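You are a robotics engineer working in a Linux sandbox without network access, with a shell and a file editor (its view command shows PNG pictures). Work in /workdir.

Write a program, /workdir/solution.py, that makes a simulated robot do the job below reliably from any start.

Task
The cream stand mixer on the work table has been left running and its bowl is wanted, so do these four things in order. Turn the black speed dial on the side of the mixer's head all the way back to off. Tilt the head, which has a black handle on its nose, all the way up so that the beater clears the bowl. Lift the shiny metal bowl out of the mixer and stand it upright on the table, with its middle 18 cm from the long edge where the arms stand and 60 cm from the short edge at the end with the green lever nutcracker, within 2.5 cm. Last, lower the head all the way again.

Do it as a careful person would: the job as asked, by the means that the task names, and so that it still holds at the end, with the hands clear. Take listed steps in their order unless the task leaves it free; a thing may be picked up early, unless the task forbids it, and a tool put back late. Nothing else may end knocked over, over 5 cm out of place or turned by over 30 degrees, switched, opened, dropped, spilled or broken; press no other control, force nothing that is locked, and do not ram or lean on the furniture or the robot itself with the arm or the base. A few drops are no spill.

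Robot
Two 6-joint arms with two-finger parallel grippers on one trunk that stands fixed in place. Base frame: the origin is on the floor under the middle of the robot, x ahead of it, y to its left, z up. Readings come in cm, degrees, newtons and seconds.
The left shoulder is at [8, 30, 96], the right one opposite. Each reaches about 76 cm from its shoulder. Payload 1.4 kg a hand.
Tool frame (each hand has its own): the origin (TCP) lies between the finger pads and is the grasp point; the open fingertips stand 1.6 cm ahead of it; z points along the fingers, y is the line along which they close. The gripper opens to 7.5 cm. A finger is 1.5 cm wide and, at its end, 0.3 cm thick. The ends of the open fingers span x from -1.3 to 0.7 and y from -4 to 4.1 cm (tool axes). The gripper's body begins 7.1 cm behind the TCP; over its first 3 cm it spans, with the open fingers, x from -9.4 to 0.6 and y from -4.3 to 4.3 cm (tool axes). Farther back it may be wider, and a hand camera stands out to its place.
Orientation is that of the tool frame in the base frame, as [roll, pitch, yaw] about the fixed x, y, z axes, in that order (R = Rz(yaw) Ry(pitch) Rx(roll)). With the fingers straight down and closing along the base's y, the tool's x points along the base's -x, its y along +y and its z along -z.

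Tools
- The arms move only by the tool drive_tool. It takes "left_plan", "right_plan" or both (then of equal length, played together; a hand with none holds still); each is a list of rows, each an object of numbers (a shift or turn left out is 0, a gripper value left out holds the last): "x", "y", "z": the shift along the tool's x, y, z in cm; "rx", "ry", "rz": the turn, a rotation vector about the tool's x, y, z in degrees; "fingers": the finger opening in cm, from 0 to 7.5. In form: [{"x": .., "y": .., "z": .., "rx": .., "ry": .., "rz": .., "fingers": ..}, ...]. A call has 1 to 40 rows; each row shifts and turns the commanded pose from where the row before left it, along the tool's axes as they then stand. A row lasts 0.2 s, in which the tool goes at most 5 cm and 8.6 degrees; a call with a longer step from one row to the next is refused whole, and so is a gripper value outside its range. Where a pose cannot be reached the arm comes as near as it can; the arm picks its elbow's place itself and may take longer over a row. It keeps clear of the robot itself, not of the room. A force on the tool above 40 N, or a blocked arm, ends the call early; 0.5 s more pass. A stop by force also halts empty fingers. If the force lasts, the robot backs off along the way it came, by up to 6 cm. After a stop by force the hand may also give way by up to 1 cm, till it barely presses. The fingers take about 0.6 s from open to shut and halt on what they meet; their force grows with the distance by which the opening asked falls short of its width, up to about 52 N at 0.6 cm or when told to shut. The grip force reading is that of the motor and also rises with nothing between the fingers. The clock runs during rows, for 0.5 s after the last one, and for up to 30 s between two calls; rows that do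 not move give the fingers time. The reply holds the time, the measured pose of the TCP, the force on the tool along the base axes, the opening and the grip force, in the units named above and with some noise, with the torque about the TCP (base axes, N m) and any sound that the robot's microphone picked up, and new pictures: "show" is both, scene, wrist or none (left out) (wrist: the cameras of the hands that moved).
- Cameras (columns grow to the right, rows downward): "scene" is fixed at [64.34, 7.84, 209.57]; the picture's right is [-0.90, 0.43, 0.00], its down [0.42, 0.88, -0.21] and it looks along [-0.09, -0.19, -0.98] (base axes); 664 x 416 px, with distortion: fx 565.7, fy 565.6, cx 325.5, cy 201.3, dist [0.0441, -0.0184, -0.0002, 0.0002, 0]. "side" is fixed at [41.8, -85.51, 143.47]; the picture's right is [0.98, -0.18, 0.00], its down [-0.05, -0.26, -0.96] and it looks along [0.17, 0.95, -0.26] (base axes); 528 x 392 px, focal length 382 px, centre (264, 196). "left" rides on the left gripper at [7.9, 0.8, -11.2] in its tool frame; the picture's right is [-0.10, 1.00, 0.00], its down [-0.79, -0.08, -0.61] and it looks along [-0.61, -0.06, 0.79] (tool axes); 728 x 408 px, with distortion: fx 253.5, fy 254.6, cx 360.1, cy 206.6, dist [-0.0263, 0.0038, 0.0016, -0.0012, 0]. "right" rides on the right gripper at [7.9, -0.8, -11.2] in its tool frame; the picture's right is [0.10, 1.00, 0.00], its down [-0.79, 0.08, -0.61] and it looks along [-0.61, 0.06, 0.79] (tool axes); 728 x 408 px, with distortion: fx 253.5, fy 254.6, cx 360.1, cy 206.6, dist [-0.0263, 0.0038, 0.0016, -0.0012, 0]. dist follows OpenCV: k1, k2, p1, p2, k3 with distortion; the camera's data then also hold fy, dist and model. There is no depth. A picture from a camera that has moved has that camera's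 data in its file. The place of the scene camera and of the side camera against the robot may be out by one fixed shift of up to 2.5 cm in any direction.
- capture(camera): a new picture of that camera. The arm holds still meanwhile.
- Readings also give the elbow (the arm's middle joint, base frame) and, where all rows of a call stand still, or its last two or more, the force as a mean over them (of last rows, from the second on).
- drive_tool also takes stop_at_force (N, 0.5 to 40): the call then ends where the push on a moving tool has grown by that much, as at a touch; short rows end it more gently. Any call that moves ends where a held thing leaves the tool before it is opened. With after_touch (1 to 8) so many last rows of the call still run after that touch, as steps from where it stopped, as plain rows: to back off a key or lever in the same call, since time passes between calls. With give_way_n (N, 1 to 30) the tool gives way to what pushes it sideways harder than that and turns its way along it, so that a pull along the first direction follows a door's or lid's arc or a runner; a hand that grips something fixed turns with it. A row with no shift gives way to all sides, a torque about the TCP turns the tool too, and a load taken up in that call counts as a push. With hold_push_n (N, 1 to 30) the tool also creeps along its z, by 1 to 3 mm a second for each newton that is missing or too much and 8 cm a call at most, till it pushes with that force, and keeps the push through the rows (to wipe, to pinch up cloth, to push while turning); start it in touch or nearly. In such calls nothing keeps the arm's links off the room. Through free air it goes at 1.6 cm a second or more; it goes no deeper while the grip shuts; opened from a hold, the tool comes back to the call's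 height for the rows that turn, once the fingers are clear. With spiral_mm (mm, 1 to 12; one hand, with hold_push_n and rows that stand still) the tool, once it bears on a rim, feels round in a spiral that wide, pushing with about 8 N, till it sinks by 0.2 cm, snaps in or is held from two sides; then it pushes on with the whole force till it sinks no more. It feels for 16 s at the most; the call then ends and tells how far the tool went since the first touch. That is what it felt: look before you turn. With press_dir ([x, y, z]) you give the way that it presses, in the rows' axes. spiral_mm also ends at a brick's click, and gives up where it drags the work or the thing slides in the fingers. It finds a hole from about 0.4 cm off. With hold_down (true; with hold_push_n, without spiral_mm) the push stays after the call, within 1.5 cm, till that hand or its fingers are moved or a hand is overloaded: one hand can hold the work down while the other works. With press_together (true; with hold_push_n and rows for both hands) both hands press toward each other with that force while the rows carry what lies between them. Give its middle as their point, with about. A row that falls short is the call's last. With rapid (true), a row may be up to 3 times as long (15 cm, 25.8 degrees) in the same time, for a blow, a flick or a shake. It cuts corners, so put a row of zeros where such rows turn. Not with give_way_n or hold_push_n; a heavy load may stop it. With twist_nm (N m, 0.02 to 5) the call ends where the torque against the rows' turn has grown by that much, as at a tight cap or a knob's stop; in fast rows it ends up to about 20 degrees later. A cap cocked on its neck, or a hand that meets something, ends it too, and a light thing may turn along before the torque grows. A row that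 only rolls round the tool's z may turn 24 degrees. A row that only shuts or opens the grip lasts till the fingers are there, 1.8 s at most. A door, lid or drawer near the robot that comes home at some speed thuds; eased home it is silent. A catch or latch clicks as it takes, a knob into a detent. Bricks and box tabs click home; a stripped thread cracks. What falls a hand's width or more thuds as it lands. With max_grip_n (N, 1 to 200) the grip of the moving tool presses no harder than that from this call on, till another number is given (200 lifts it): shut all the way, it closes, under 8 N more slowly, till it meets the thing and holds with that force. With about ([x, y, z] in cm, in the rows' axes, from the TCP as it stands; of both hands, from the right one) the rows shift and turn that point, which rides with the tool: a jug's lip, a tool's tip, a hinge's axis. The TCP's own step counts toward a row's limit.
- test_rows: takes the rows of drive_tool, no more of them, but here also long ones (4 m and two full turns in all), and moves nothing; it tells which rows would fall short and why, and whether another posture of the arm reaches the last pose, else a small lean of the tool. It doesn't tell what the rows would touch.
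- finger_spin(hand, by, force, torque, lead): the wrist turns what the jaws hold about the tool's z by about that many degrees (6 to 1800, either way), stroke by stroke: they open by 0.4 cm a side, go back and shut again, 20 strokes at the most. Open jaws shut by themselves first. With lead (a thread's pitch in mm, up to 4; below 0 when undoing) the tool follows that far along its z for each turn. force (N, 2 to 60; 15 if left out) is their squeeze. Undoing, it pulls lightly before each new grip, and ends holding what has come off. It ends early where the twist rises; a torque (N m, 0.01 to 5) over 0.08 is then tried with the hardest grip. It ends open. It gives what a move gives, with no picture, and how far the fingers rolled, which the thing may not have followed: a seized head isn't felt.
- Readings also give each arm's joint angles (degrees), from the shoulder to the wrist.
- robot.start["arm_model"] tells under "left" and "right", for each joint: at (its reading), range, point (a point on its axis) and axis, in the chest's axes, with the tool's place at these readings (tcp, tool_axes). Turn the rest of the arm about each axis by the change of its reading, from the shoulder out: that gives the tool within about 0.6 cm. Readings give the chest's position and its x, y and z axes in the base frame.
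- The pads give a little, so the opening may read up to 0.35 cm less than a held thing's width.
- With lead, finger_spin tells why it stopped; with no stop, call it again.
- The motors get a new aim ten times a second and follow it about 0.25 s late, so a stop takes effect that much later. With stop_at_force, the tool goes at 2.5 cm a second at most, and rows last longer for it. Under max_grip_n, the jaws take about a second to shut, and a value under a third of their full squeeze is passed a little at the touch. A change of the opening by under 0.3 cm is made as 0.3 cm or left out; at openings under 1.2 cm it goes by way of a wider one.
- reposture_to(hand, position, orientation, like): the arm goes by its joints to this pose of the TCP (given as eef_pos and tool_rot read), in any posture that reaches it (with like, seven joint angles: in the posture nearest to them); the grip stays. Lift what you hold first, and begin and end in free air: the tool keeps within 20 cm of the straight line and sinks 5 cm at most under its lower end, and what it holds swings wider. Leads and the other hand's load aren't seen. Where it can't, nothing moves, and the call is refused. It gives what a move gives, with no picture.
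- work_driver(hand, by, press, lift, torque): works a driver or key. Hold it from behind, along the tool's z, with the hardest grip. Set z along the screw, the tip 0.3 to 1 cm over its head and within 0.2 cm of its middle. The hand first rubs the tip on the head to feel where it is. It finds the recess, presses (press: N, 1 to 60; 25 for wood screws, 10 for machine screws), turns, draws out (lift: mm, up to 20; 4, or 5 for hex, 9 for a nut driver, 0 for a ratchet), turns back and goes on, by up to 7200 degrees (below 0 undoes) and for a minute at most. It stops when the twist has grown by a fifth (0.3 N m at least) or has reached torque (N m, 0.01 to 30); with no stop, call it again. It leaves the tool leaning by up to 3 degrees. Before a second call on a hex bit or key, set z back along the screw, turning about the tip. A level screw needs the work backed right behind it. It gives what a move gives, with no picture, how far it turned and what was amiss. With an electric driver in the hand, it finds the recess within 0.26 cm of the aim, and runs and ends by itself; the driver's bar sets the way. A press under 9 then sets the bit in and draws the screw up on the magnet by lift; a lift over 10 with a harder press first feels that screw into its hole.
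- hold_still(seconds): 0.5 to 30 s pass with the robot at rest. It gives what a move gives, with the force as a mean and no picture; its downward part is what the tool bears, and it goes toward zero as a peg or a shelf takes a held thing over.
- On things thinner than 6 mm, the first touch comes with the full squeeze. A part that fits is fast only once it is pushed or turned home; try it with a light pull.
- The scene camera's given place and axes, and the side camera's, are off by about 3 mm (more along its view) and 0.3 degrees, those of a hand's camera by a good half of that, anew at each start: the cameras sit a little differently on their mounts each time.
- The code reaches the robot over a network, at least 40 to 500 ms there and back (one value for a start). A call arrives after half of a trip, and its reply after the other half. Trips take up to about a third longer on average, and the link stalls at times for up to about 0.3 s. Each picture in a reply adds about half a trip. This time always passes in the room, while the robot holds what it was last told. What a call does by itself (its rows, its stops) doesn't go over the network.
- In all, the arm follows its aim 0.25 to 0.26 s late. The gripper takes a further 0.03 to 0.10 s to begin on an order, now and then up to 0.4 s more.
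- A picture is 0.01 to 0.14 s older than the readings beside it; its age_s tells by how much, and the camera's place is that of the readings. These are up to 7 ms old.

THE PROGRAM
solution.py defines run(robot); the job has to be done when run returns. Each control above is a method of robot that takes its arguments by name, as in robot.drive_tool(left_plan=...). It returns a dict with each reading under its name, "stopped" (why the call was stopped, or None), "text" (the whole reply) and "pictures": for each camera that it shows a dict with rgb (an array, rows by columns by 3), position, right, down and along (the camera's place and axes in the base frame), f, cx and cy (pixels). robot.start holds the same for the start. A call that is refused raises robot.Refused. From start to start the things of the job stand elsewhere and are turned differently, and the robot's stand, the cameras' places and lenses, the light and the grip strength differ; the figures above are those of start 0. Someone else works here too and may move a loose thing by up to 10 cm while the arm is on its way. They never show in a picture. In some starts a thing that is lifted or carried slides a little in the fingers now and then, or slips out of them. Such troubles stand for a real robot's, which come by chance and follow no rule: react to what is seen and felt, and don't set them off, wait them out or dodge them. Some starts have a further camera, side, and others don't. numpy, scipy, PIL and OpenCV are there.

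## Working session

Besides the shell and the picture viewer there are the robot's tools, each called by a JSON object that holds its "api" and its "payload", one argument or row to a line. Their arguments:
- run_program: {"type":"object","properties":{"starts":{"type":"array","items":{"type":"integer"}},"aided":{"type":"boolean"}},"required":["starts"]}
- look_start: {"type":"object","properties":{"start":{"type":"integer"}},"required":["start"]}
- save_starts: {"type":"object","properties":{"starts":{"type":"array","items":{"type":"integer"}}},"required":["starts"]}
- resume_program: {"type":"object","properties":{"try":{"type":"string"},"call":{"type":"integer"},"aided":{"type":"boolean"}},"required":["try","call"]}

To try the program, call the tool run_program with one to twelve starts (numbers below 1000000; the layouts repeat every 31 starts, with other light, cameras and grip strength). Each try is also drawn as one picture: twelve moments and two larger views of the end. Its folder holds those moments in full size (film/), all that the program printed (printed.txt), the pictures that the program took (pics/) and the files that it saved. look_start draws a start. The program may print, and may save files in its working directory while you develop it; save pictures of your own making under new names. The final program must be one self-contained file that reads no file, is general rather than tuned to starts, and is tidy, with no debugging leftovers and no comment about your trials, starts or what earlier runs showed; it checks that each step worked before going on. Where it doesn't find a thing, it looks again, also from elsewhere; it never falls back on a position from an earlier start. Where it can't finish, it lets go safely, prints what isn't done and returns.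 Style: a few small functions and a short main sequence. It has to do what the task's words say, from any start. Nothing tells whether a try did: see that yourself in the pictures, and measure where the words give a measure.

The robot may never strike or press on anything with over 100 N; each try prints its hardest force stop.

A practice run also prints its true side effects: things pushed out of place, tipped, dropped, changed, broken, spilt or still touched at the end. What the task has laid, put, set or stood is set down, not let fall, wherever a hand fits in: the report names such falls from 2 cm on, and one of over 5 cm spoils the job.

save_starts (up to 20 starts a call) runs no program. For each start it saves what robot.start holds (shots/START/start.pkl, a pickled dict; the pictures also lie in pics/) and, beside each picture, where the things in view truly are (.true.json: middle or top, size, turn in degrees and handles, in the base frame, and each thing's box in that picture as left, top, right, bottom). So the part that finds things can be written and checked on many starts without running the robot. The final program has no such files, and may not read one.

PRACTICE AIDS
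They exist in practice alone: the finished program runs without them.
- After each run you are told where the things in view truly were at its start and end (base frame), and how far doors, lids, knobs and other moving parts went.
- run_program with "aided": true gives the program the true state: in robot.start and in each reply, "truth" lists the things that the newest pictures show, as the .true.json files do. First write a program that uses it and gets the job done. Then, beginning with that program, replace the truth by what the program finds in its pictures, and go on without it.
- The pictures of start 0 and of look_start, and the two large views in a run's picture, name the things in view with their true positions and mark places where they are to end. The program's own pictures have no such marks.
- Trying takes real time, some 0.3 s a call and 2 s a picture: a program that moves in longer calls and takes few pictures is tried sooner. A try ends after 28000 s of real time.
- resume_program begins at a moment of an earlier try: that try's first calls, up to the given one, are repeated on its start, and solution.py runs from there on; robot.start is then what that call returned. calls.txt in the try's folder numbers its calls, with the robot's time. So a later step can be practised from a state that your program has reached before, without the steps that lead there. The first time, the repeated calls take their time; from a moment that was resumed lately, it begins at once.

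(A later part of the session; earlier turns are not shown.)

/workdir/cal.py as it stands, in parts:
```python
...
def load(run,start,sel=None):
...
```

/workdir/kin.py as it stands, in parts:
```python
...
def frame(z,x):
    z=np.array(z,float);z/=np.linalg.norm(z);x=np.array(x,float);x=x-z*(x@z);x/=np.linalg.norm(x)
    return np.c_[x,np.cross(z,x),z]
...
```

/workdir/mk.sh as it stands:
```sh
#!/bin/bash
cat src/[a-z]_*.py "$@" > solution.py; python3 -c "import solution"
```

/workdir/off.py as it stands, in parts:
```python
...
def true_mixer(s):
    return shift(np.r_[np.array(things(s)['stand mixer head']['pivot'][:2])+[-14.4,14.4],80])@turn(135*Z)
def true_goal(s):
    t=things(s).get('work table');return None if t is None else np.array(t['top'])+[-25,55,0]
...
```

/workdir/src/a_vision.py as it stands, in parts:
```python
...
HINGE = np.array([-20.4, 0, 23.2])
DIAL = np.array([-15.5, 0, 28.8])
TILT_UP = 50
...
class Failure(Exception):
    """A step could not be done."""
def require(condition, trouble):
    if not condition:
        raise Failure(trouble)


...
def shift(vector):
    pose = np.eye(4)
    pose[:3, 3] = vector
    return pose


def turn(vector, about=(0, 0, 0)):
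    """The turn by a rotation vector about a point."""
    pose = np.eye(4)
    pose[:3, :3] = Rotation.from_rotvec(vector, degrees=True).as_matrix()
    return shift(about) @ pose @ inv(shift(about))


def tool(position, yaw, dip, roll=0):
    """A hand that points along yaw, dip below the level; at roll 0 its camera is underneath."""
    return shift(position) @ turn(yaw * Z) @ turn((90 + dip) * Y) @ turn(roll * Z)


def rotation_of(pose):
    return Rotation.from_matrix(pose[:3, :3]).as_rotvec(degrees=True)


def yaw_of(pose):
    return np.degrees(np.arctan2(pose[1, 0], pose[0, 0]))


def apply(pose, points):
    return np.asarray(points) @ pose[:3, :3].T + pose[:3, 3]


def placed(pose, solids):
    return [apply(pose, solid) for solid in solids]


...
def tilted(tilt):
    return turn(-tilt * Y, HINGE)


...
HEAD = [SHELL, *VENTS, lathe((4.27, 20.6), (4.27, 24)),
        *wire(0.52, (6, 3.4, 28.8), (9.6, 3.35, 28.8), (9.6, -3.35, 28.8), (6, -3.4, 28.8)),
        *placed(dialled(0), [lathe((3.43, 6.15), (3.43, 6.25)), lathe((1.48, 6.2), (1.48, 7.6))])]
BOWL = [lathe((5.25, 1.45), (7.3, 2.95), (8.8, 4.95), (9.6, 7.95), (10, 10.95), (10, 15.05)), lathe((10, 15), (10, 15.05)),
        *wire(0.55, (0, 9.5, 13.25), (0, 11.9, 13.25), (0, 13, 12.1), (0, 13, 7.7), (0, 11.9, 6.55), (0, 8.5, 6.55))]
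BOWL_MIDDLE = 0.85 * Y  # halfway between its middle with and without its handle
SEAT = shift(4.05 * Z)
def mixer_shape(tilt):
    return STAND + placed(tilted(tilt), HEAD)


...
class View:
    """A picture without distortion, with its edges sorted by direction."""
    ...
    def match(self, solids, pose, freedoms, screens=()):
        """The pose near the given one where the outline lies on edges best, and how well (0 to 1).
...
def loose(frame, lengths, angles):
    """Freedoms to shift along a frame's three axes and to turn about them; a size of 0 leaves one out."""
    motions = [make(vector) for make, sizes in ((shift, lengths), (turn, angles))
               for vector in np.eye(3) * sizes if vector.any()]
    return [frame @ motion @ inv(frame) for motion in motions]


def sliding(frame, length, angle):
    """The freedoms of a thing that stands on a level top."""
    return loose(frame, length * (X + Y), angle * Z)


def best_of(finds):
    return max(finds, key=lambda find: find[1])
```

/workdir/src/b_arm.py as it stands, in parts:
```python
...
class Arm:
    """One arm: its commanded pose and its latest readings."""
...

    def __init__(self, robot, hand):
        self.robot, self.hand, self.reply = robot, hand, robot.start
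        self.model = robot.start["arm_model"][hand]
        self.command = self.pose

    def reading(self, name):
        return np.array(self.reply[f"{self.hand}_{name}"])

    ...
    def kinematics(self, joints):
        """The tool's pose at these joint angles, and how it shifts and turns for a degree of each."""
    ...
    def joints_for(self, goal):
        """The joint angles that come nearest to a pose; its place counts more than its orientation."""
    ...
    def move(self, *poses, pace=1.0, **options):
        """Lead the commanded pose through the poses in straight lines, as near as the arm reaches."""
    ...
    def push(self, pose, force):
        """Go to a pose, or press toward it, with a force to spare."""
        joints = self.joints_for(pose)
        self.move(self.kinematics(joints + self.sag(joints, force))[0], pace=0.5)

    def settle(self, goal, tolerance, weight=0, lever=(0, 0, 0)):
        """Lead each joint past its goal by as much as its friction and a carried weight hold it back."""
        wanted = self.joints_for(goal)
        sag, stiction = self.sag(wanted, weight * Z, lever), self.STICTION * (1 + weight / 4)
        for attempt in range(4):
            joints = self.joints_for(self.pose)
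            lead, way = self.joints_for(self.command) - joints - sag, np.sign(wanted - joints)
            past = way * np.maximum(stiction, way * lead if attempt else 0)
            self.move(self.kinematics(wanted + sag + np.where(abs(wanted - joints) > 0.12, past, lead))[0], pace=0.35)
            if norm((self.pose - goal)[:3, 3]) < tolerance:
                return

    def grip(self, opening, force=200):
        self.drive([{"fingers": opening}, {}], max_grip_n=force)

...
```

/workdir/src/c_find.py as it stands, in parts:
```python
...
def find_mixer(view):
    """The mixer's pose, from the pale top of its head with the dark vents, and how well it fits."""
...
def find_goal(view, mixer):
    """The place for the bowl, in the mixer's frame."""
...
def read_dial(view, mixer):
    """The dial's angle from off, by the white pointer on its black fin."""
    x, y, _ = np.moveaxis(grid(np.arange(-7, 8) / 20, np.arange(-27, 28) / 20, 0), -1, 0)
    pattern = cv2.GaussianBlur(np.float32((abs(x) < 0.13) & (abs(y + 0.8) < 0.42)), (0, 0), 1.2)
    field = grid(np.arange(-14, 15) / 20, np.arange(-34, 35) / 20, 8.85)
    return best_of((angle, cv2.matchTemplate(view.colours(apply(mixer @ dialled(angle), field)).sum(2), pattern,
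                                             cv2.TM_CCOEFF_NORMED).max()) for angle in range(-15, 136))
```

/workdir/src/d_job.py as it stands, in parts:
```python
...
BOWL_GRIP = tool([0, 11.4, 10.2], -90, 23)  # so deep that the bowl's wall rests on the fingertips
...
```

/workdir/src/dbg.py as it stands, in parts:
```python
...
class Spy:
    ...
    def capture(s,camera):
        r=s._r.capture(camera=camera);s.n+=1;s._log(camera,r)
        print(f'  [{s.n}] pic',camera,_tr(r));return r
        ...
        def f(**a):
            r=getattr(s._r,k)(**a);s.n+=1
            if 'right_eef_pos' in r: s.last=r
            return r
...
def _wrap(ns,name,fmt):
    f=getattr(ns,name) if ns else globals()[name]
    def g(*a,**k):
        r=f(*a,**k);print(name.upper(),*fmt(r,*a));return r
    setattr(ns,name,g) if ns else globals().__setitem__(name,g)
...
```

```bash
cd /workdir && cat src/dbg.py; cat off.py; cat sm.py; cat pr.sh
```

```text
# ---- debug
import pickle,time,re
np.set_printoptions(precision=2,suppress=True,linewidth=200)
_S={}
def _tr(r):
    o=[]
    T={t['name']:t for t in r.get('truth',[])}
    if 'stand mixer head' in T:
        t=T['stand mixer head'];_S['M']=shift(np.r_[np.array(t['pivot'][:2])+[-14.4,14.4],80])@turn(135*Z);o.append(f"head {t['now']}")
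    if 'stand mixer speed dial' in T and T['stand mixer speed dial']['now']>.3: o.append(f"dial {T['stand mixer speed dial']['now']}")
    if 'mixer bowl' in T and 'M' in _S:
        t=T['mixer bowl'];a=np.radians(t['yaw']);c=apply(inv(_S['M']),np.array(t['centre'])-[1.77*np.cos(a),1.77*np.sin(a),7.55])
        if norm(c-4.05*Z)>.2: o.append(f"bowl {c.round(1)} yaw {t['yaw']+135} tilt {t['tilt']}")
    if 'work table' in T and 'M' in _S and 'g' not in _S:
        _S['G']=np.array(T['work table']['top'])+[-25,55,0];_S['g']=apply(inv(_S['M']),np.array(T['work table']['top'])+[-25,55,0]);o.append(f"goal {_S['g']}")
    return '; '.join(o)
class Spy:
    def __init__(s,robot):
        s._r=robot;s.start=robot.start;s.Refused=robot.Refused;s.last=robot.start;s.n=0
        print('start',_tr(robot.start))
        for c in robot.start.get('pictures',{}): s._log(c,robot.start)
    def _log(s,c,r):
        with open('log.pk','ab') as f: pickle.dump((s.n,c,dict(pictures={c:r['pictures'][c]},truth=r.get('truth',[])),{k:v for k,v in s.last.items() if k not in('pictures',)}),f)
    def capture(s,camera):
        r=s._r.capture(camera=camera);s.n+=1;s._log(camera,r)
        print(f'  [{s.n}] pic',camera,_tr(r));return r
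    def __getattr__(s,k):
        def f(**a):
            r=getattr(s._r,k)(**a);s.n+=1
            if 'right_eef_pos' in r: s.last=r
            return r
        return f
_drive=Arm.drive
def _d(s,rows,**k):
    _drive(s,rows,**k);r=s.reply;p=s.pose
    print(f'  [{s.robot.n}]',s.hand[0],round(r['t']),'at',p[:3,3].round(1),'err',(p[:3,3]-s.command[:3,3]).round(1),rotation_of(p@inv(s.command)).round().astype(int),'F',s.reading('force').round().astype(int),'w',s.opening,'q',np.delete(s.reading('joint angles'),2).round().astype(int),r['stopped'] or '',*[l for l in r['text'].split('\n') if not l.startswith(('left_','right_','chest','t:')) and 'joints allow' not in l])
Arm.drive=_d
_match=View.match
def _m(s,solids,pose,*a,**k):
    F,sc=_match(s,solids,pose,*a,**k);print('    match',len(solids),F[:3,3].round(1),'d',(F[:3,3]-pose[:3,3]).round(1),rotation_of(F@inv(pose)).round(1),'fit',round(float(sc),3))
    with open('match.pk','ab') as f: pickle.dump((_S['r'].n,solids,pose,a,k,F,sc),f)
    return F,sc
View.match=_m
_run=run
def run(robot):
    _S['r']=Spy(robot)
    try: _run(_S['r'])
    except Exception:
        import traceback;print('CRASH',traceback.format_exc())
    r=robot.capture(camera='left');T={t['name']:t for t in r.get('truth',[])+robot.capture(camera='scene').get('truth',[])}
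    if 'mixer bowl' in T:
        t=T['mixer bowl'];a=np.radians(t['yaw']);c=np.array(t['centre'][:2]);g=_S.get('G',np.zeros(3))[:2]
        print('END',_tr(r),'ERR',round(norm(c-g),1),round(norm(c-[1.77*np.cos(a),1.77*np.sin(a)]-g),1))
    print('\n'*3000,end='')
def _wrap(ns,name,fmt):
    f=getattr(ns,name) if ns else globals()[name]
    def g(*a,**k):
        r=f(*a,**k);print(name.upper(),*fmt(r,*a));return r
    setattr(ns,name,g) if ns else globals().__setitem__(name,g)
_wrap(None,'find_goal',lambda r,*a:[r])
_wrap(None,'read_dial',lambda r,*a:r)
_wrap(Job,'watch_tilt',lambda r,*a:[round(r,1)])
_wrap(Job,'watch_bowl',lambda r,j:[j.bowl[:3,3].round(1),round(yaw_of(j.bowl),1),'miss',r.round(1)])
_wrap(None,'droop',lambda r,j:[round(r,1),'asked',j.bowl[:3,3].round(1),'felt',(j.hand@inv(BOWL_GRIP@turn(-4*Y)))[:3,3].round(1)])
_wrap(Job,'take_hold',lambda r,j,g,*a:[(inv(g)@j.hand)[:3,3],rotation_of(inv(g)@j.hand).round(),j.arm.opening,j.arm.reading('gripper_force')])
_ji=Job.__init__
def _j(s,r): _ji(s,r);_S['job']=s
Job.__init__=_j
_d2=Arm.drive
def _d3(s,rows,**k):
    _d2(s,rows,**k);j=_S['job']
    with open('state.pk','ab') as f: pickle.dump((s.robot.n,{k:v for k,v in vars(j).items() if k not in('robot','arm','watcher','lookouts')},[(a.command,{k:v for k,v in a.reply.items() if k!='pictures'}) for a in (j.arm,j.watcher)]),f)
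Arm.drive=_d3
import pickle,json,time,glob,sys
exec(''.join(open(f).read() for f in sorted(glob.glob('/workdir/src/[a-z]_*.py'))))
np.set_printoptions(precision=2,suppress=True,linewidth=170)
def things(s):
    return {t['name']:t for f in glob.glob(f'/workdir/shots/{s%31}/pics/*.true.json') for t in json.load(open(f))['things']}
def true_mixer(s):
    return shift(np.r_[np.array(things(s)['stand mixer head']['pivot'][:2])+[-14.4,14.4],80])@turn(135*Z)
def true_goal(s):
    t=things(s).get('work table');return None if t is None else np.array(t['top'])+[-25,55,0]
def rd(r,h):
    p=shift(r[h+'_eef_pos']);p[:3,:3]=Rotation.from_euler('xyz',r[h+'_tool_rot'],degrees=True).as_matrix();return p
def log(d):
    L=[];f=open(d+'/log.pk','rb')
    while 1:
        try:L.append(pickle.load(f))
        except EOFError:return L
def mkview(e):
    n,c,r,last=e
    return View(r['pictures'][c],placed(rd(last,c),gripper(last[c+'_gripper_width'])) if c in('left','right') else ())
def draw(v,solids,screens=(),s=1):
    im=np.clip(v.image**2-4,0,255).astype(np.uint8);im=cv2.resize(im,None,fx=s,fy=s,interpolation=cv2.INTER_CUBIC)
    for p in v.pixels(v.outline(solids,screens)[0]): im[int((p[1]+.5)*s),int((p[0]+.5)*s)]=(0,255,0)
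    return im
def save(ims,cols,f='/workdir/tmp/m.png'):
    ims=list(ims)+[0*ims[0]]*(-len(ims)%cols)
    cv2.imwrite(f,np.vstack([np.hstack(ims[i:i+cols]) for i in range(0,len(ims),cols)])[...,::-1])
def matches(d):
    L=[];f=open(d+'/match.pk','rb')
    while 1:
        try:L.append(pickle.load(f))
        except EOFError:return L
def crop(v,solids,centre,half,size=360,plain=False,gamma=1):
    s=size/(2*half);c=v.pixels(centre)
    A=np.float32([[s,0,size/2-s*c[0]],[0,s,size/2-s*c[1]]])
    im=cv2.warpAffine((255*np.clip((v.image**2-4)/255,0,1)**gamma).astype(np.uint8),A,(size,size),flags=cv2.INTER_CUBIC)
    if not plain:
        for p in v.pixels(v.outline(solids)[0]): cv2.circle(im,tuple(np.round(A@[*p,1]).astype(int).tolist()),0,(0,255,0))
    return im
import sys,glob,re
for d in sorted(glob.glob(f'/workdir/runs/{sys.argv[1]}*'),key=lambda d:int(d.split('start')[1])):
    t=re.sub(r' +',' ',open(d+'/printed.txt',errors='ignore').read())
    f=lambda p:re.findall(p,t)
    fits=[float(x) for x in f(r'pic right.*\n match 22.*fit (\S+)')]
    print(d.split('/')[-1],'dial',[(int(a),round(float(b),2)) for a,b in f(r'READ_DIAL (\S+) (\S+)')],'grips',' '.join(f(r'TAKE_HOLD .*\] (\S+) \S+')),'N',f(r'TAKE_HOLD .*\] \S+ (\S+)')[2:3],'droop',' '.join(f(r'DROOP (\S+)')),'tilt',' '.join(f(r'WATCH_TILT (\S+)')),'minfit',min(fits or [0]),'bowlfit',' '.join(f(r'pic left.*\n match 7.*fit (\S+)')[1:]),'top',f(r'Done: tilt.*\n.*head ([\d.]+)'),'|',*f(r'END (.*)'))
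    for l in f(r'(?:Trouble|Not done|CRASH|.*heard: (?!click)).*'): print('     ',l[:200])
#!/bin/bash
sed -E 's/ +/ /g; s/\[ /[/g; s/ \]/]/g; s/([0-9]\.[0-9]{3})[0-9]+/\1/g' runs/$1/printed.txt | grep -av "^ *$"
```

```bash
cd /workdir && ls runs | tail -30; ls runs/015_start11; python3 sm.py 015
```

```text
008_start27
008_start33
008_start36
008_start39
008_start5
008_start8
009_start2
010_start0
010_start21
010_start5
010_start8
011_start21
012_start0
013_start0
014_start18
014_start21
014_start3
014_start8
015_start11
015_start12
015_start14
015_start15
015_start16
015_start17
015_start19
015_start20
015_start4
015_start6
015_start7
015_start9
calls.txt
film
film.png
log.pk
match.pk
pics
printed.txt
solution.py
state.pk
015_start4 dial [(55, 0.87), (-1, 0.83)] grips 3.16 1.62 0.78 1.66 0.81 0.75 N ['56.0'] droop 0.6 0.4 1.4 -1.1 3.6 3.9 -2.8 -2.2 tilt 0.0 50.0 50.0 49.8 0.0 0.0 minfit 0.102 bowlfit 0.223 0.029 0.265 0.208 0.213 0.203 0.232 top ['50.0'] | head -0.0; bowl [ 23.2 -24.6 -0. ] yaw 2.0 tilt 0 ERR 1.9 0.2
      Trouble: the bowl is not at its place
      Trouble: the right arm was stopped: stopped in row 22 (right hand): the force on the tool passed its limit at 40 N (the readings are from after the stop); the commanded pose is now the measured one
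015_start6 dial [(55, 0.88), (2, 0.77)] grips 3.17 1.72 0.81 1.77 N ['54.1'] droop 1.0 6.4 1.8 1.1 tilt 0.1 50.0 49.8 49.9 0.0 0.0 minfit 0.252 bowlfit 0.21 0.207 top ['50.0'] | head -0.0; bowl [ 23.1 -25.6 -0. ] yaw 0.0 tilt 0 ERR 0.4 1.4
015_start7 dial [(55, 0.86), (1, 0.86)] grips 3.17 1.66 0.78 0.77 1.73 N ['60.0'] droop 0.4 0.8 0.7 1.2 0.3 -1.3 tilt 0.0 50.0 50.0 50.0 0.0 0.0 minfit 0.159 bowlfit 0.219 0.221 0.233 0.23 top ['50.0'] | head -0.0; bowl [ 14.7 -17.6 -0. ] yaw 5.0 tilt 0 ERR 1.5 1.1
      Trouble: the bowl is not at its place
015_start9 dial [(56, 0.83), (3, 0.79)] grips 3.18 1.68 0.77 1.71 N ['58.5'] droop 0.3 -1.5 0.8 1.2 tilt 0.0 50.0 50.0 50.0 0.0 0.0 minfit 0.243 bowlfit 0.185 0.186 top ['50.0'] | head -0.0; bowl [ 15.8 -18.9 -0. ] yaw 0.0 tilt 0 ERR 1.2 1.3
015_start11 dial [(56, 0.84), (0, 0.79)] grips 3.17 1.76 0.78 0.75 1.74 0.73 N ['53.2'] droop 0.7 0.8 1.2 1.4 -0.7 -0.5 4.4 5.0 tilt 0.0 50.0 50.0 50.0 0.0 0.0 minfit 0.172 bowlfit 0.232 0.231 0.212 0.041 0.246 0.238 0.216 top ['50.0'] | head -0.0; bowl [ 15.7 -18.5 -0. ] yaw 0.0 tilt 0 ERR 1.3 0.5
      Trouble: the bowl is not at its place
      Trouble: the right arm was stopped: stopped in row 19 (right hand): the force on the tool passed its limit at 43 N (the readings are from after the stop); the commanded pose is now the measured one
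015_start12 dial [(55, 0.88), (2, 0.79)] grips 3.17 1.68 0.78 1.72 N ['58.0'] droop 0.5 -0.9 1.4 0.6 tilt 0.0 50.0 50.0 50.0 0.0 0.0 minfit 0.235 bowlfit 0.277 0.281 top ['50.0'] | head -0.0; bowl [ 27.1 -30.5 -0. ] yaw -1.0 tilt 0 ERR 0.5 2.3
015_start14 dial [(56, 0.85), (4, 0.79)] grips 3.16 1.63 0.78 1.68 N ['56.9'] droop 0.8 1.0 -1.8 1.0 tilt 0.0 50.0 50.0 50.0 0.0 0.0 minfit 0.258 bowlfit 0.202 0.206 top ['50.0'] | head -0.0; bowl [ 17.7 -20.2 -0. ] yaw 0.0 tilt 0 ERR 0.9 1.0
015_start15 dial [(58, 0.83), (1, 0.77)] grips 3.17 1.63 0.77 0.77 1.66 N ['57.5'] droop 0.9 0.6 0.9 0.7 1.7 1.0 tilt 0.0 50.0 50.0 50.0 0.0 0.0 minfit 0.187 bowlfit 0.195 0.201 0.176 0.176 top ['50.0'] | head -0.0; bowl [ 18.2 -19.9 -0. ] yaw 0.0 tilt 0 ERR 1.4 0.5
      Trouble: the bowl is not at its place
015_start16 dial [(59, 0.85), (-1, 0.83)] grips 3.16 1.68 0.78 1.73 N ['57.1'] droop 0.6 0.8 -1.2 0.9 tilt 0.0 50.0 50.0 50.0 0.0 0.0 minfit 0.237 bowlfit 0.21 0.218 top ['50.0'] | head -0.0; bowl [ 15.4 -17.6 -0. ] yaw 0.0 tilt 0 ERR 1.2 0.7
015_start17 dial [(56, 0.87), (0, 0.79)] grips 3.17 1.62 0.8 0.78 1.57 N ['52.2'] droop 0.5 3.6 4.0 4.0 -2.5 -2.8 tilt 0.0 50.0 50.0 50.0 0.0 0.0 minfit 0.171 bowlfit 0.255 0.252 0.237 0.234 top ['50.0'] | head -0.0; bowl [ 23.7 -24.6 -0. ] yaw 0.0 tilt 0 ERR 1.7 0.5
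      Trouble: the bowl is not at its place
015_start19 dial [(55, 0.78), (2, 0.73)] grips 3.16 1.76 0.76 0.78 1.72 N ['49.7'] droop -0.1 -0.4 1.4 -1.4 -17.4 -4.7 tilt 0.0 50.0 49.9 49.7 0.0 0.0 minfit 0.185 bowlfit 0.208 0.196 0.215 0.225 top ['50.0'] | head -0.0; bowl [ 26.6 -28.8 -0. ] yaw 1.0 tilt 0 ERR 0.5 1.5
      Trouble: the bowl is not at its place
015_start20 dial [(55, 0.83), (1, 0.78)] grips 3.16 1.62 0.78 1.65 N ['51.8'] droop -0.1 0.6 0.9 0.9 tilt 0.0 50.0 50.0 50.0 0.0 0.0 minfit 0.227 bowlfit 0.199 0.199 top ['50.0'] | head -0.0; bowl [ 16. -18.8 -0. ] yaw -1.0 tilt 0 ERR 1.2 1.1
```

View /workdir/start0/pics/000_scene.png

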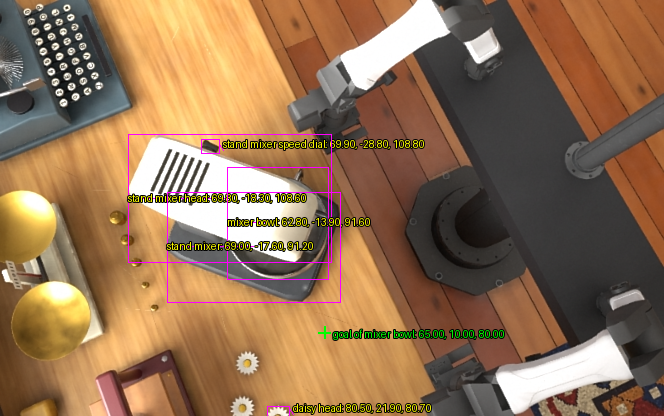

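```bash
cd /workdir && cp -r src tmp/src_v2 && cat > t22.py <<'E'
from off import *
class R: start=pickle.load(open('shots/0/start.pkl','rb'))
def reach(side,x,y,h):
    a=Arm(R,side);g=shift([x,y,80])@turn((135+h)*Z)@BOWL_GRIP
    out=[]
    for p in (g@shift(-11*Z),g):
        q=a.joints_for(p);a.reply=dict(a.reply);a.reply[side+'_joint angles']=q
        k=a.kinematics(q)[0];out.append((norm((k-p)[:3,3]),norm(rotation_of(inv(k)@p))))
    ok=out[1][0]<.3 and out[1][1]<2
    return f"{q[3]:3.0f}{' ' if ok and out[0][1]<8 else '?' if ok else 'x'}"
for h in (0,-15):
  print('heading',h,' right | left   x=55,60,65,70,75')
  for y in range(0,45,5):
    print(f'{y:3}',' '.join(reach('right',x,y,h) for x in range(55,80,5)),'|',' '.join(reach('left',x,y,h) for x in range(55,80,5)))
for s in range(31):
    g=true_goal(s);M=true_mixer(s)
    if g is not None: print(s,g[:2],M[:2,3].round(),apply(inv(M),g)[:2].round(),end=' | ')
E
python3 t22.py
```

```text
heading 0  right | left   x=55,60,65,70,75
  0 133  121  107   92   73  |  23x  23x  23x  23x  23x
  5 128  116  102   87   67  |  30x  23x  23x  23x  23x
 10 121  109   96   79   58  |  44?  23?  23x  23x  23x
 15 112  101   87   69   43  |  71   60   41   23x  23x
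 20 102   90   75   55   23x |  90   81   67   46   23x
 25  90   77   60   27   23x | 105   96   83   66   39 
 30  75   59   32   23x  23x | 117  107   94   78   57 
 35  53   23   23x  23x  23x | 126  115  102   87   67 
 40  23x  23x  23x  23x  23x | 133  121  107   92   73 
heading -15  right | left   x=55,60,65,70,75
  0 136  125  113  100   83  |  49   36   23x  23x  23x
  5 129  118  106   93   76  |  76   68   55   27   23x
 10 120  110   98   83   65  |  94   87   76   60   29 
 15 109   99   87   71   49  | 109  101   90   76   56 
 20  97   87   73   54   23x | 121  112  101   88   70 
 25  82   71   54   23   23x | 131  121  110   96   80 
 30  63   47   23x  23x  23x | 139  128  116  103   87 
 35  28   23x  23x  23x  23x | 144  133  120  107   91 
 40  23x  23x  23x  23x  23x | 147  135  123  109   93 
0 [65. 10.] [ 64. -13.] [ 15. -17.] | 2 [65. 20.] [ 64. -14.] [ 24. -25.] | 5 [65. 30.] [64.  8.] [ 15. -16.] | 6 [65. 15.] [ 64. -18.] [ 23. -24.] | 7 [65. 20.] [64. -3.] [ 16. -17.] | 8 [70. 20.] [ 69. -18.] [ 27. -28.] | 9 [65. 20.] [64. -4.] [ 17. -18.] | 11 [65. 20.] [64. -4.] [ 17. -18.] | 12 [65. 20.] [ 64. -19.] [ 27. -28.] | 14 [65. 20.] [64. -6.] [ 18. -19.] | 15 [65. 20.] [64. -7.] [ 18. -20.] | 16 [65. 20.] [64. -3.] [ 16. -17.] | 17 [65. 25.] [64. -9.] [ 23. -24.] | 18 [65. 15.] [ 68. -15.] [ 23. -19.] | 19 [65. 20.] [ 64. -18.] [ 26. -27.] | 20 [65. 15.] [ 64. -10.] [ 17. -18.] | 21 [65. 15.] [ 64. -22.] [ 25. -27.] | 23 [65. 25.] [ 64. -10.] [ 24. -26.] | 24 [65. 20.] [ 64. -13.] [ 23. -24.] | 25 [65. 20.] [64. -2.] [ 15. -16.] | 26 [65. 15.] [ 64. -11.] [ 18. -19.] | 28 [65. 20.] [64. -3.] [ 16. -17.] | 29 [65. 20.] [64. -2.] [ 15. -16.] | 
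```

```bash
cd /workdir && cat > src/d_job.py <<'E'


# ---------------------------------------------------------------- hand and eye

DIAL_GRIP = tool(DIAL + 8.1 * Y, -90, 0, -30) @ shift(0.3 * X)
HEAD_GRIP = tool([8.9, 2.4, 28.8], -90, -15, -90)
BOWL_GRIP = tool([0, 11.4, 10.2], -90, 23)  # so deep that the bowl's wall rests on the fingertips
PARKED = tool([3, 25, 32], -95, 0, -60)
ROUND_NOSE = shift(10 * X + 5 * Z)
LOOKOUTS = [tool([31, 44, 112], -7, 61), tool([28, 36, 110], -14, 60), tool([33, 50, 110], -20, 60)]  # base frame
OPEN = 5.5
GOOD_FIT = 0.13
NEAR = 1.1
BOWL_WEIGHT = 6.6
ATTEMPTS = 5


class Hand(Arm):
    """An arm that is led in the mixer's frame, allowing for the error of its readings."""

    def __init__(self, job, side):
        super().__init__(job.robot, side)
        self.job, self.close = job, False
        self.offset = self.skew = np.zeros(3)

    def aim(self, pose):
        """The reading at which the hand truly has this pose."""
        pose = self.job.mixer @ pose
        return shift(self.offset) @ turn(self.skew, pose[:3, 3]) @ pose

    @property
    def true_pose(self):
        return inv(self.job.mixer) @ shift(-self.offset) @ turn(-self.skew, self.pose[:3, 3]) @ self.pose

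    def go(self, *poses, pace=1.0):
        self.move(*map(self.aim, poses), pace=pace)

    def bend(self, *poses):
        """How much the elbow is still bent at the farthest of these poses."""
        return min(self.joints_for(self.aim(pose))[3] for pose in poses)

    def learn(self, seen):
        """Take the error of the readings from where the hand's camera sees the mixer."""
        true = self.job.mixer @ inv(seen) @ self.pose
        self.offset, self.skew = (self.pose - true)[:3, 3], rotation_of(self.pose @ inv(true))

    def sight(self, doubt):
        shape = mixer_shape(self.job.tilt) + placed(self.job.bowl, BOWL)
        for size in doubt * np.arange(1, 4):
            view = self.view()
            seen, fit = view.match(shape, self.pose @ inv(self.true_pose), loose(view.pose, size, 2 * size))
            if fit > GOOD_FIT:
                self.learn(seen)
                return view, seen
        raise Failure(f"the {self.side} hand's camera does not see the work where it was expected")

    def take_hold(self, grip, force, width):
        """Close in on a grip, looking again at each stop, and shut the fingers on it."""
        self.go(grip @ shift(-11 * Z))
        self.grip(OPEN)
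        self.sight(1.2)
        self.close = True
        for distance in (5, 2):
            self.settle(self.aim(grip @ shift(-distance * Z)), 0.7)
            self.sight(0.5)
        self.settle(self.aim(grip), 0.25)
        self.grip(0, force)
        require(abs(self.opening - width) < 0.45, "the fingers missed their hold")

    def let_go(self):
        """Relax, open and draw the hand back."""
        if self.close:
            self.move(self.pose, pace=0.5)
            self.grip(OPEN)
            self.move(self.command @ shift(-10 * Z), pace=0.7)
            self.close = False


class Job:
    """What is known of the work. The left hand watches it from a lookout while the right one works.

    No two cameras agree on where things are, so the mixer's pose is kept as the scene camera
    sees it and as the left hand's does, and all else is kept in the mixer's frame.
    """

    def __init__(self, robot):
        self.robot, self.lookouts = robot, cycle(LOOKOUTS)
        self.right, self.left = Hand(self, "right"), Hand(self, "left")
        self.mixer = self.watched = self.lookout = self.goal = self.carrier = None
        self.tilt, self.bowl = 0, SEAT

    @property
    def seated(self):
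        return self.bowl[2, 3] > 3

    def overview(self):
        return View(self.robot.capture(camera="scene")["pictures"]["scene"])

    def follow_mixer(self):
        """Allow for the mixer having been moved on the table."""
        view, screens = self.overview(), placed(self.mixer @ self.bowl, BOWL)
        mixer, fit = best_of(view.match(mixer_shape(self.tilt), self.mixer, sliding(self.mixer, doubt, 2 * doubt), screens)
                             for doubt in (1, 6))
        if fit > GOOD_FIT:
            motion = inv(self.mixer) @ mixer
            self.mixer, self.watched, self.goal = mixer, self.watched @ motion, apply(inv(motion), self.goal)
            if not self.seated:
                self.bowl = inv(motion) @ self.bowl

    def look_out(self, shape, guess, doubt):
        """Bring the left hand to its lookout and find the mixer from there."""
        self.left.grip(0)
        self.left.move(self.lookout)
        view = self.left.view()
        seen, fit = best_of(view.match(shape, guess, loose(view.pose, doubt, 3), placed(guess @ self.bowl, BOWL[:1]))
                            for _ in range(3))
        require(fit > GOOD_FIT, "the left hand's camera does not see the mixer")
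        self.watched = seen
        self.left.learn(seen)
        return view

    def watch_tilt(self, guess):
        freedoms = loose(self.watched @ shift(HINGE), 0.2, 20 * Y)
        head, _ = self.left.view().match(HEAD, self.watched @ tilted(guess), freedoms)
        self.tilt = np.clip(-rotation_of(inv(self.watched) @ head)[1], 0, TILT_UP)
        return self.tilt

    def watch_bowl(self):
        """Find the bowl standing upright, in the mixer or on the table, and tell how far it is from its place."""
        screens = placed(self.watched, mixer_shape(self.tilt))
        heights = (0, SEAT[2, 3]) if norm(self.bowl[:2, 3]) < 15 else (0,)
        guesses = [self.watched @ shift((height - self.bowl[2, 3]) * Z) @ self.bowl for height in heights]
        for doubt in (1.5, 5, 10):
            view = self.left.view()
            bowl, fit = best_of(view.match(BOWL, guess, sliding(guess, doubt, 6 + 3 * doubt), screens) for guess in guesses)
            if fit > GOOD_FIT:
                self.bowl = inv(self.watched) @ bowl
                return norm(self.goal - apply(self.bowl, BOWL_MIDDLE))
        raise Failure("the bowl is not seen standing upright")

    def stand_back(self):
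        """Let go, and bring a hand that went for the bowl back to its post."""
        self.right.let_go()
        self.left.let_go()
        if self.carrier:
            self.carrier.go(ROUND_NOSE @ self.bowl @ BOWL_GRIP @ shift(-11 * Z))
            self.right.go(PARKED)
        if self.carrier is self.left:
            self.look_out(mixer_shape(self.tilt), self.watched, 0.15)
        self.carrier = None


# ---------------------------------------------------------------- the steps

def survey(job):
    """Find the mixer, and the bowl's place from the table's edges."""
    job.lookout = next(job.lookouts)
    job.left.move(job.lookout)
    job.right.move(tool([36, -38, 97], 0, 60))
    job.mixer, fit = find_mixer(job.overview())
    require(fit > GOOD_FIT, "the mixer is not in sight")
    view = job.look_out(mixer_shape(0) + placed(SEAT, BOWL), job.mixer, 1.5)
    job.goal = find_goal(view, job.watched)


def dial_angle(hand):
    """Read the dial, from another side if the first one does not show its pointer."""
    for distance, roll in ((16, -60), (14, -30), (18, -90)):
        hand.go(tool(DIAL + distance * Y, -90, 0, roll))
        angle, likeness = read_dial(*hand.sight(1.2))
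        if likeness > 0.62:
            return angle
    raise Failure("the dial's pointer cannot be made out")


def switch_off(job):
    """Turn the dial past off in a light grip, so that the fingers slide on it at its stop."""
    hand = job.right
    job.follow_mixer()
    hand.go(DIAL_GRIP @ shift(-13 * Z))
    hand.sight(1.5)
    angle = dial_angle(hand)
    if angle > 6:
        hand.take_hold(DIAL_GRIP, 20, 3.1)
        hand.go(*[turn(part * Y, DIAL) @ DIAL_GRIP for part in np.linspace(0, min(angle + 14, 80), 4)[1:]], pace=0.6)
        hand.let_go()
        require(dial_angle(hand) <= 6, "the dial is not at off")


def swing_head(job, goal, step=6):
    """Lead the held head round its hinge step by step, pushing harder where it sticks, until it is at its stop."""
    hand, tilt, way, force = job.right, job.tilt, np.sign(goal - job.tilt), 4
    for _ in range(30):
        before = hand.true_pose[:3, 3]
        aim = tilted(tilt + way * step) @ HEAD_GRIP
        aim[:3, 3] = apply(tilted(way * step), before)
        onward = job.mixer[:3, :3] @ np.cross(aim[:3, 3] - HINGE, way * Y)
        hand.push(hand.aim(aim), force * onward / norm(onward))
        require(hand.opening > 0.5, "the head's handle slipped from the fingers")
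        a, b = ((place - HINGE) * (1, 0, 1) for place in (before, hand.true_pose[:3, 3]))
        advance = np.degrees(np.arctan2(np.cross(b, a) @ Y * way, a @ b))
        tilt += way * advance
        if advance < step / 3 and way * (goal - tilt) < 2 * step and abs(goal - job.watch_tilt(tilt)) < 1:
            return
        force += 0.55 * (step - advance)
        require(force < 32, "the head does not give way")
    raise Failure("the head does not come to its stop")


def tilt_head(job, goal):
    hand = job.right
    job.follow_mixer()
    if abs(job.watch_tilt(job.tilt) - goal) > 0.7:
        hand.go(tool([3, 21, 29 + job.tilt / 5], -100, 0, job.tilt - 90))
        hand.sight(1.2)
        hand.take_hold(tilted(job.tilt) @ HEAD_GRIP, 30, 1.5)
        swing_head(job, goal)
        hand.let_go()
        require(abs(job.watch_tilt(goal) - goal) < 1.5, "the head is not at its stop")
    job.tilt = goal


def plan_carry(job):
    """The hand that is to carry the bowl, and the bowl's pose at its place.

    Where the arm reaches that far, the handle is turned away from the mixer's nose.
    """
    def at_goal(heading):
        return shift(job.goal) @ turn(heading * Z) @ shift(-BOWL_MIDDLE)

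    if job.seated:
        return job.right, at_goal(-15 if job.right.bend(at_goal(-15) @ BOWL_GRIP) > 45 else 0)
    place = at_goal(yaw_of(job.bowl))
    right, left = (hand.bend(job.bowl @ BOWL_GRIP, place @ BOWL_GRIP) for hand in (job.right, job.left))
    return job.right if right >= min(left, 50) else job.left, place


def carry(job, bowl, tolerance=1.2):
    """Bring the held bowl to a pose; the hand is tipped up by as much as it droops."""
    hand, job.bowl = job.carrier, bowl
    hand.settle(hand.aim(bowl @ BOWL_GRIP @ turn(-4 * Y)), tolerance, BOWL_WEIGHT, apply(inv(BOWL_GRIP), 7 * Z))
    require(hand.opening > 0.4, "the bowl slipped from the fingers")


def droop(hand):
    """The angle by which the bowl has turned down in the fingers."""
    bowl, _ = hand.view().match(BOWL, hand.pose @ inv(BOWL_GRIP), loose(hand.pose, (0.5, 0.15, 0.3), (2, 10, 2)))
    return rotation_of(inv(hand.pose) @ bowl @ BOWL_GRIP)[1]


def set_down(job, bowl):
    """Bring the bowl over a place and let it sink until the arm no longer bears it."""
    carry(job, shift(1.8 * Z) @ bowl, 0.6)
    job.bowl = bowl
    job.carrier.go(shift(-0.5 * Z) @ bowl @ BOWL_GRIP, pace=0.3)


def pick_up(job):
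    hand, start = job.carrier, job.bowl
    hand.go(ROUND_NOSE @ start @ BOWL_GRIP @ shift(-11 * Z))
    hand.take_hold(start @ BOWL_GRIP, 200, 0.85)
    carry(job, shift(2 * Z) @ start)
    if job.seated:
        if droop(hand) > 8:
            set_down(job, start)
            raise Failure("the bowl turns in the fingers")
        way = job.goal / norm(job.goal)
        carry(job, shift(11 * way + 2 * (X + Y) + 6 * Z))
        carry(job, shift(min(23, norm(job.goal)) * way + 5 * Z))


def move_bowl(job):
    """Bring the bowl to its place from wherever it stands, and correct it there before letting go."""
    job.right.go(PARKED)
    job.follow_mixer()
    if job.watch_bowl() < NEAR:
        return
    job.carrier, place = plan_carry(job)
    pick_up(job)
    set_down(job, place)
    for _ in range(3):
        if job.carrier is job.left or job.watch_bowl() < NEAR / 2:
            break
        job.right.offset = job.right.offset + job.mixer[:3, :3] @ (place - job.bowl)[:3, 3]
        set_down(job, place)
    job.stand_back()
    require(job.watch_bowl() < NEAR, "the bowl is not at its place")


def attempt(job, step):
    """Try a step until it has worked, standing back after each mishap."""
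    for _ in range(ATTEMPTS):
        try:
            job.stand_back()
            step(job)
            return True
        except (Failure, job.robot.Refused) as trouble:
            print("Trouble:", trouble)
    return False


def run(robot):
    job = Job(robot)
    steps = [("find the mixer and the bowl's place", survey),
             ("turn the dial to off", switch_off),
             ("tilt the head up", lambda job: tilt_head(job, TILT_UP)),
             ("stand the bowl on the table", move_bowl),
             ("lower the head", lambda job: tilt_head(job, 0)),
             ("see that the bowl is still in its place", move_bowl)]
    while steps and attempt(job, steps[0][1]):
        print("Done:", steps.pop(0)[0])
    if steps:
        attempt(job, Job.stand_back)
        print("Not done:", "; ".join(name for name, _ in steps))
E
python3 - <<'E'
import re
p='/workdir/src/b_arm.py';t=open(p).read()
t=t.replace("def __init__(self, robot, hand):","def __init__(self, robot, side):").replace("self.robot, self.hand, self.reply = robot, hand, robot.start","self.robot, self.side, self.reply = robot, side, robot.start").replace('["arm_model"][hand]','["arm_model"][side]').replace("self.hand","self.side")
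t=t.replace("if norm((self.pose - goal)[:3, 3]) < tolerance:","if norm(apply(self.pose - goal, lever)) < tolerance:")
open(p,'w').write(t)
E
grep -n "side" src/b_arm.py
```

```text
11:    def __init__(self, robot, side):
12:        self.robot, self.side, self.reply = robot, side, robot.start
13:        self.model = robot.start["arm_model"][side]
17:        return np.array(self.reply[f"{self.side}_{name}"])
58:        self.reply = self.robot.drive_tool(**{f"{self.side}_plan": rows}, **options)
75:                raise Failure(f"the {self.side} arm was stopped: {self.reply['stopped']}")
103:        picture = self.robot.capture(camera=self.side)["pictures"][self.side]
```

```bash
cd /workdir && python3 - <<'E'
p='/workdir/src/d_job.py';t=open(p).read()
def rep(a,b):
    global t
    assert t.count(a)==1,a
    t=t.replace(a,b)
rep('''best_of(view.match(shape, guess, loose(view.pose, doubt, 3), placed(guess @ self.bowl, BOWL[:1]))
                            for _ in range(3))''','best_of(view.match(shape, guess, loose(view.pose, doubt, 3)) for _ in range(3))')
rep('''                self.bowl = inv(self.watched) @ bowl
''','''                bowl = inv(self.watched) @ bowl
                self.bowl = SEAT if norm((bowl - SEAT)[:3, 3]) < NEAR else bowl
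''')
rep(t[t.index("def pick_up"):t.index("def move_bowl")],'''def lift_out(job):
    """Lift the bowl from its seat and over the mixer's foot; after a mishap, put it back."""
    way = job.goal / norm(job.goal)
    try:
        carry(job, shift(2 * Z) @ job.bowl)
        require(droop(job.carrier) < 8, "the bowl turns in the fingers")
        carry(job, shift(11 * way + 2 * (X + Y) + 6 * Z))
        carry(job, shift(min(23, norm(job.goal)) * way + 5 * Z))
    except Failure:
        if job.carrier.holding:
            set_down(job, SEAT)
        raise


def pick_up(job):
    grip = job.bowl @ BOWL_GRIP
    job.carrier.go(ROUND_NOSE @ grip @ STANDOFF)
    job.carrier.take_hold(grip, 200, 0.85)
    if job.seated:
        lift_out(job)
    else:
        carry(job, shift(2 * Z) @ job.bowl)


''')
rep("self.go(grip @ shift(-11 * Z))","self.go(grip @ STANDOFF)")
rep("BOWL_GRIP @ shift(-11 * Z))","BOWL_GRIP @ STANDOFF)")
rep("ROUND_NOSE = shift","STANDOFF = shift(-11 * Z)\nROUND_NOSE = shift")
rep('''    def go(self, *poses, pace=1.0):''','''    @property
    def holding(self):
        return self.opening > 0.4

    def go(self, *poses, pace=1.0):''')
rep("require(hand.opening > 0.5,","require(hand.holding,")
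rep("require(hand.opening > 0.4,","require(hand.holding,")
open(p,'w').write(t)
p='/workdir/src/dbg.py';t=open(p).read()
rep("s.hand[0]","s.side[0]")
rep("_wrap(None,'droop',lambda r,j:[round(r,1),'asked',j.bowl[:3,3].round(1),'felt',(j.hand@inv(BOWL_GRIP@turn(-4*Y)))[:3,3].round(1)])","_wrap(None,'droop',lambda r,j:[round(r,1)])\n_wrap(None,'set_down',lambda r,j,b:['asked',b[:3,3].round(1),'felt',(j.carrier.true_pose@inv(BOWL_GRIP))[:3,3].round(1)])")
rep("_wrap(Job,'take_hold',lambda r,j,g,*a:[(inv(g)@j.hand)[:3,3],rotation_of(inv(g)@j.hand).round(),j.arm.opening,j.arm.reading('gripper_force')])","_wrap(Hand,'take_hold',lambda r,j,g,*a:[j.side,(inv(g)@j.true_pose)[:3,3],rotation_of(inv(g)@j.true_pose).round(),j.opening,j.reading('gripper_force')])")
rep("if k not in('robot','arm','watcher','lookouts')},[(a.command,{k:v for k,v in a.reply.items() if k!='pictures'}) for a in (j.arm,j.watcher)]","if k not in('robot','right','left','carrier','lookouts')},[(a.command,a.offset,a.skew,a.close,{k:v for k,v in a.reply.items() if k!='pictures'}) for a in (j.right,j.left)]")
open(p,'w').write(t)
p='/workdir/sm.py';t=open(p).read()
rep(t[t.index("    print(d.split"):t.index("    for l in f(")],'''    print(d.split('start')[-1],'dial',*[f'{int(a)}/{float(b):.2f}' for a,b in f(r'READ_DIAL (\\S+) (\\S+)')],'grips',*[a+b for a,b in f(r'TAKE_HOLD (.).*\\] (\\S+) \\S+')],'droop',*f(r'DROOP (\\S+)'),'minfit',min(fits or [0]),min(f(r'pic left.*\\n match 7.*fit (\\S+)')[1:] or [0]),'miss',*f(r'WATCH_BOWL.*miss (\\S+)')[1:],'top',*f(r'Done: tilt(?:.*\\n){1,3}?.*head ([\\d.]+)'),'t',f(r'\\] [lr] (\\d+) at')[-1],'|',*f(r'END (.*)'))
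''')
open(p,'w').write(t)
E
./mk.sh src/dbg.py && cat > t23.py <<'E'
from off import *
class R: start=pickle.load(open('shots/0/start.pkl','rb'))
for s in (21,0,5,8,18,25):
    j=Job(R);j.mixer=true_mixer(s);j.goal=apply(inv(j.mixer),true_goal(s));a=j.right
    def go(p):
        p=j.mixer@p;q=a.joints_for(p);a.reply=dict(a.reply);a.reply[a.side+'_joint angles']=q
        k=a.kinematics(q)[0];return f"{norm((k-p)[:3,3]):.1f}/{norm(rotation_of(inv(k)@p)):.0f} {np.delete(q,2).round().astype(int)}"
    go(DIAL_GRIP@STANDOFF);o=[go(PARKED)]
    h,place=plan_carry(j)
    print(s,round(yaw_of(place)),*o,*[go(p) for p in (ROUND_NOSE@SEAT@BOWL_GRIP@STANDOFF,SEAT@BOWL_GRIP@STANDOFF,place@BOWL_GRIP,ROUND_NOSE@place@BOWL_GRIP@STANDOFF)],sep=' | ')
print(R.start['arm_model']['right']['range'])
E
python3 t23.py | tr -s ' '
```

```text
21 | -15 | 0.0/0 [-33 -13 134 -31 17 -60] | 0.0/0 [-20 -10 119 25 33 -40] | 0.0/0 [-27 14 105 24 29 -49] | 0.0/0 [ 41 45 84 -16 100 4] | 0.0/0 [ 58 19 102 -6 115 11]
0 | -15 | 0.0/0 [-15 -22 140 -28 35 -60] | 0.0/0 [ -1 -16 127 10 49 -22] | 0.0/0 [-13 6 118 5 39 -32] | 0.0/0 [ 36 39 95 -21 96 2] | 0.0/0 [ 53 11 113 -9 111 10]
5 | 0 | 0.0/0 [ 32 -14 135 -31 82 -60] | 0.0/0 [ 37 -1 117 -3 83 -3] | 0.0/0 [ 21 8 119 -12 68 -10] | 0.1/1 [46 77 23 12 91 0] | 0.0/0 [ 57 41 70 3 101 5]
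8 | -15 | 0.0/0 [-23 -6 128 -32 27 -60] | 0.0/0 [-11 -2 115 15 40 -30] | 0.0/0 [-19 20 99 15 34 -39] | 0.0/0 [ 41 64 49 1 100 4] | 0.0/0 [ 56 34 80 1 114 11]
18 | -15 | 0.0/0 [-18 -12 133 -31 32 -60] | 0.0/0 [ -5 -7 120 11 45 -25] | 0.0/0 [-15 14 107 9 37 -34] | 0.0/0 [ 41 45 84 -16 100 4] | 0.0/0 [ 58 19 102 -6 115 11]
25 | -15 | 0.0/0 [ 11 -23 141 -28 61 -60] | 0.0/0 [ 21 -12 126 1 68 -10] | 0.0/0 [ 5 4 123 -7 54 -18] | 0.0/0 [ 45 53 69 -9 104 6] | 0.0/0 [ 61 28 89 -1 118 13]
[[-148.0, 173.0], [-88.0, 118.0], [0.0, 0.0], [2.0, 175.0], [-88.0, 88.0], [2.0, 178.0], [-118.0, 118.0]]
```

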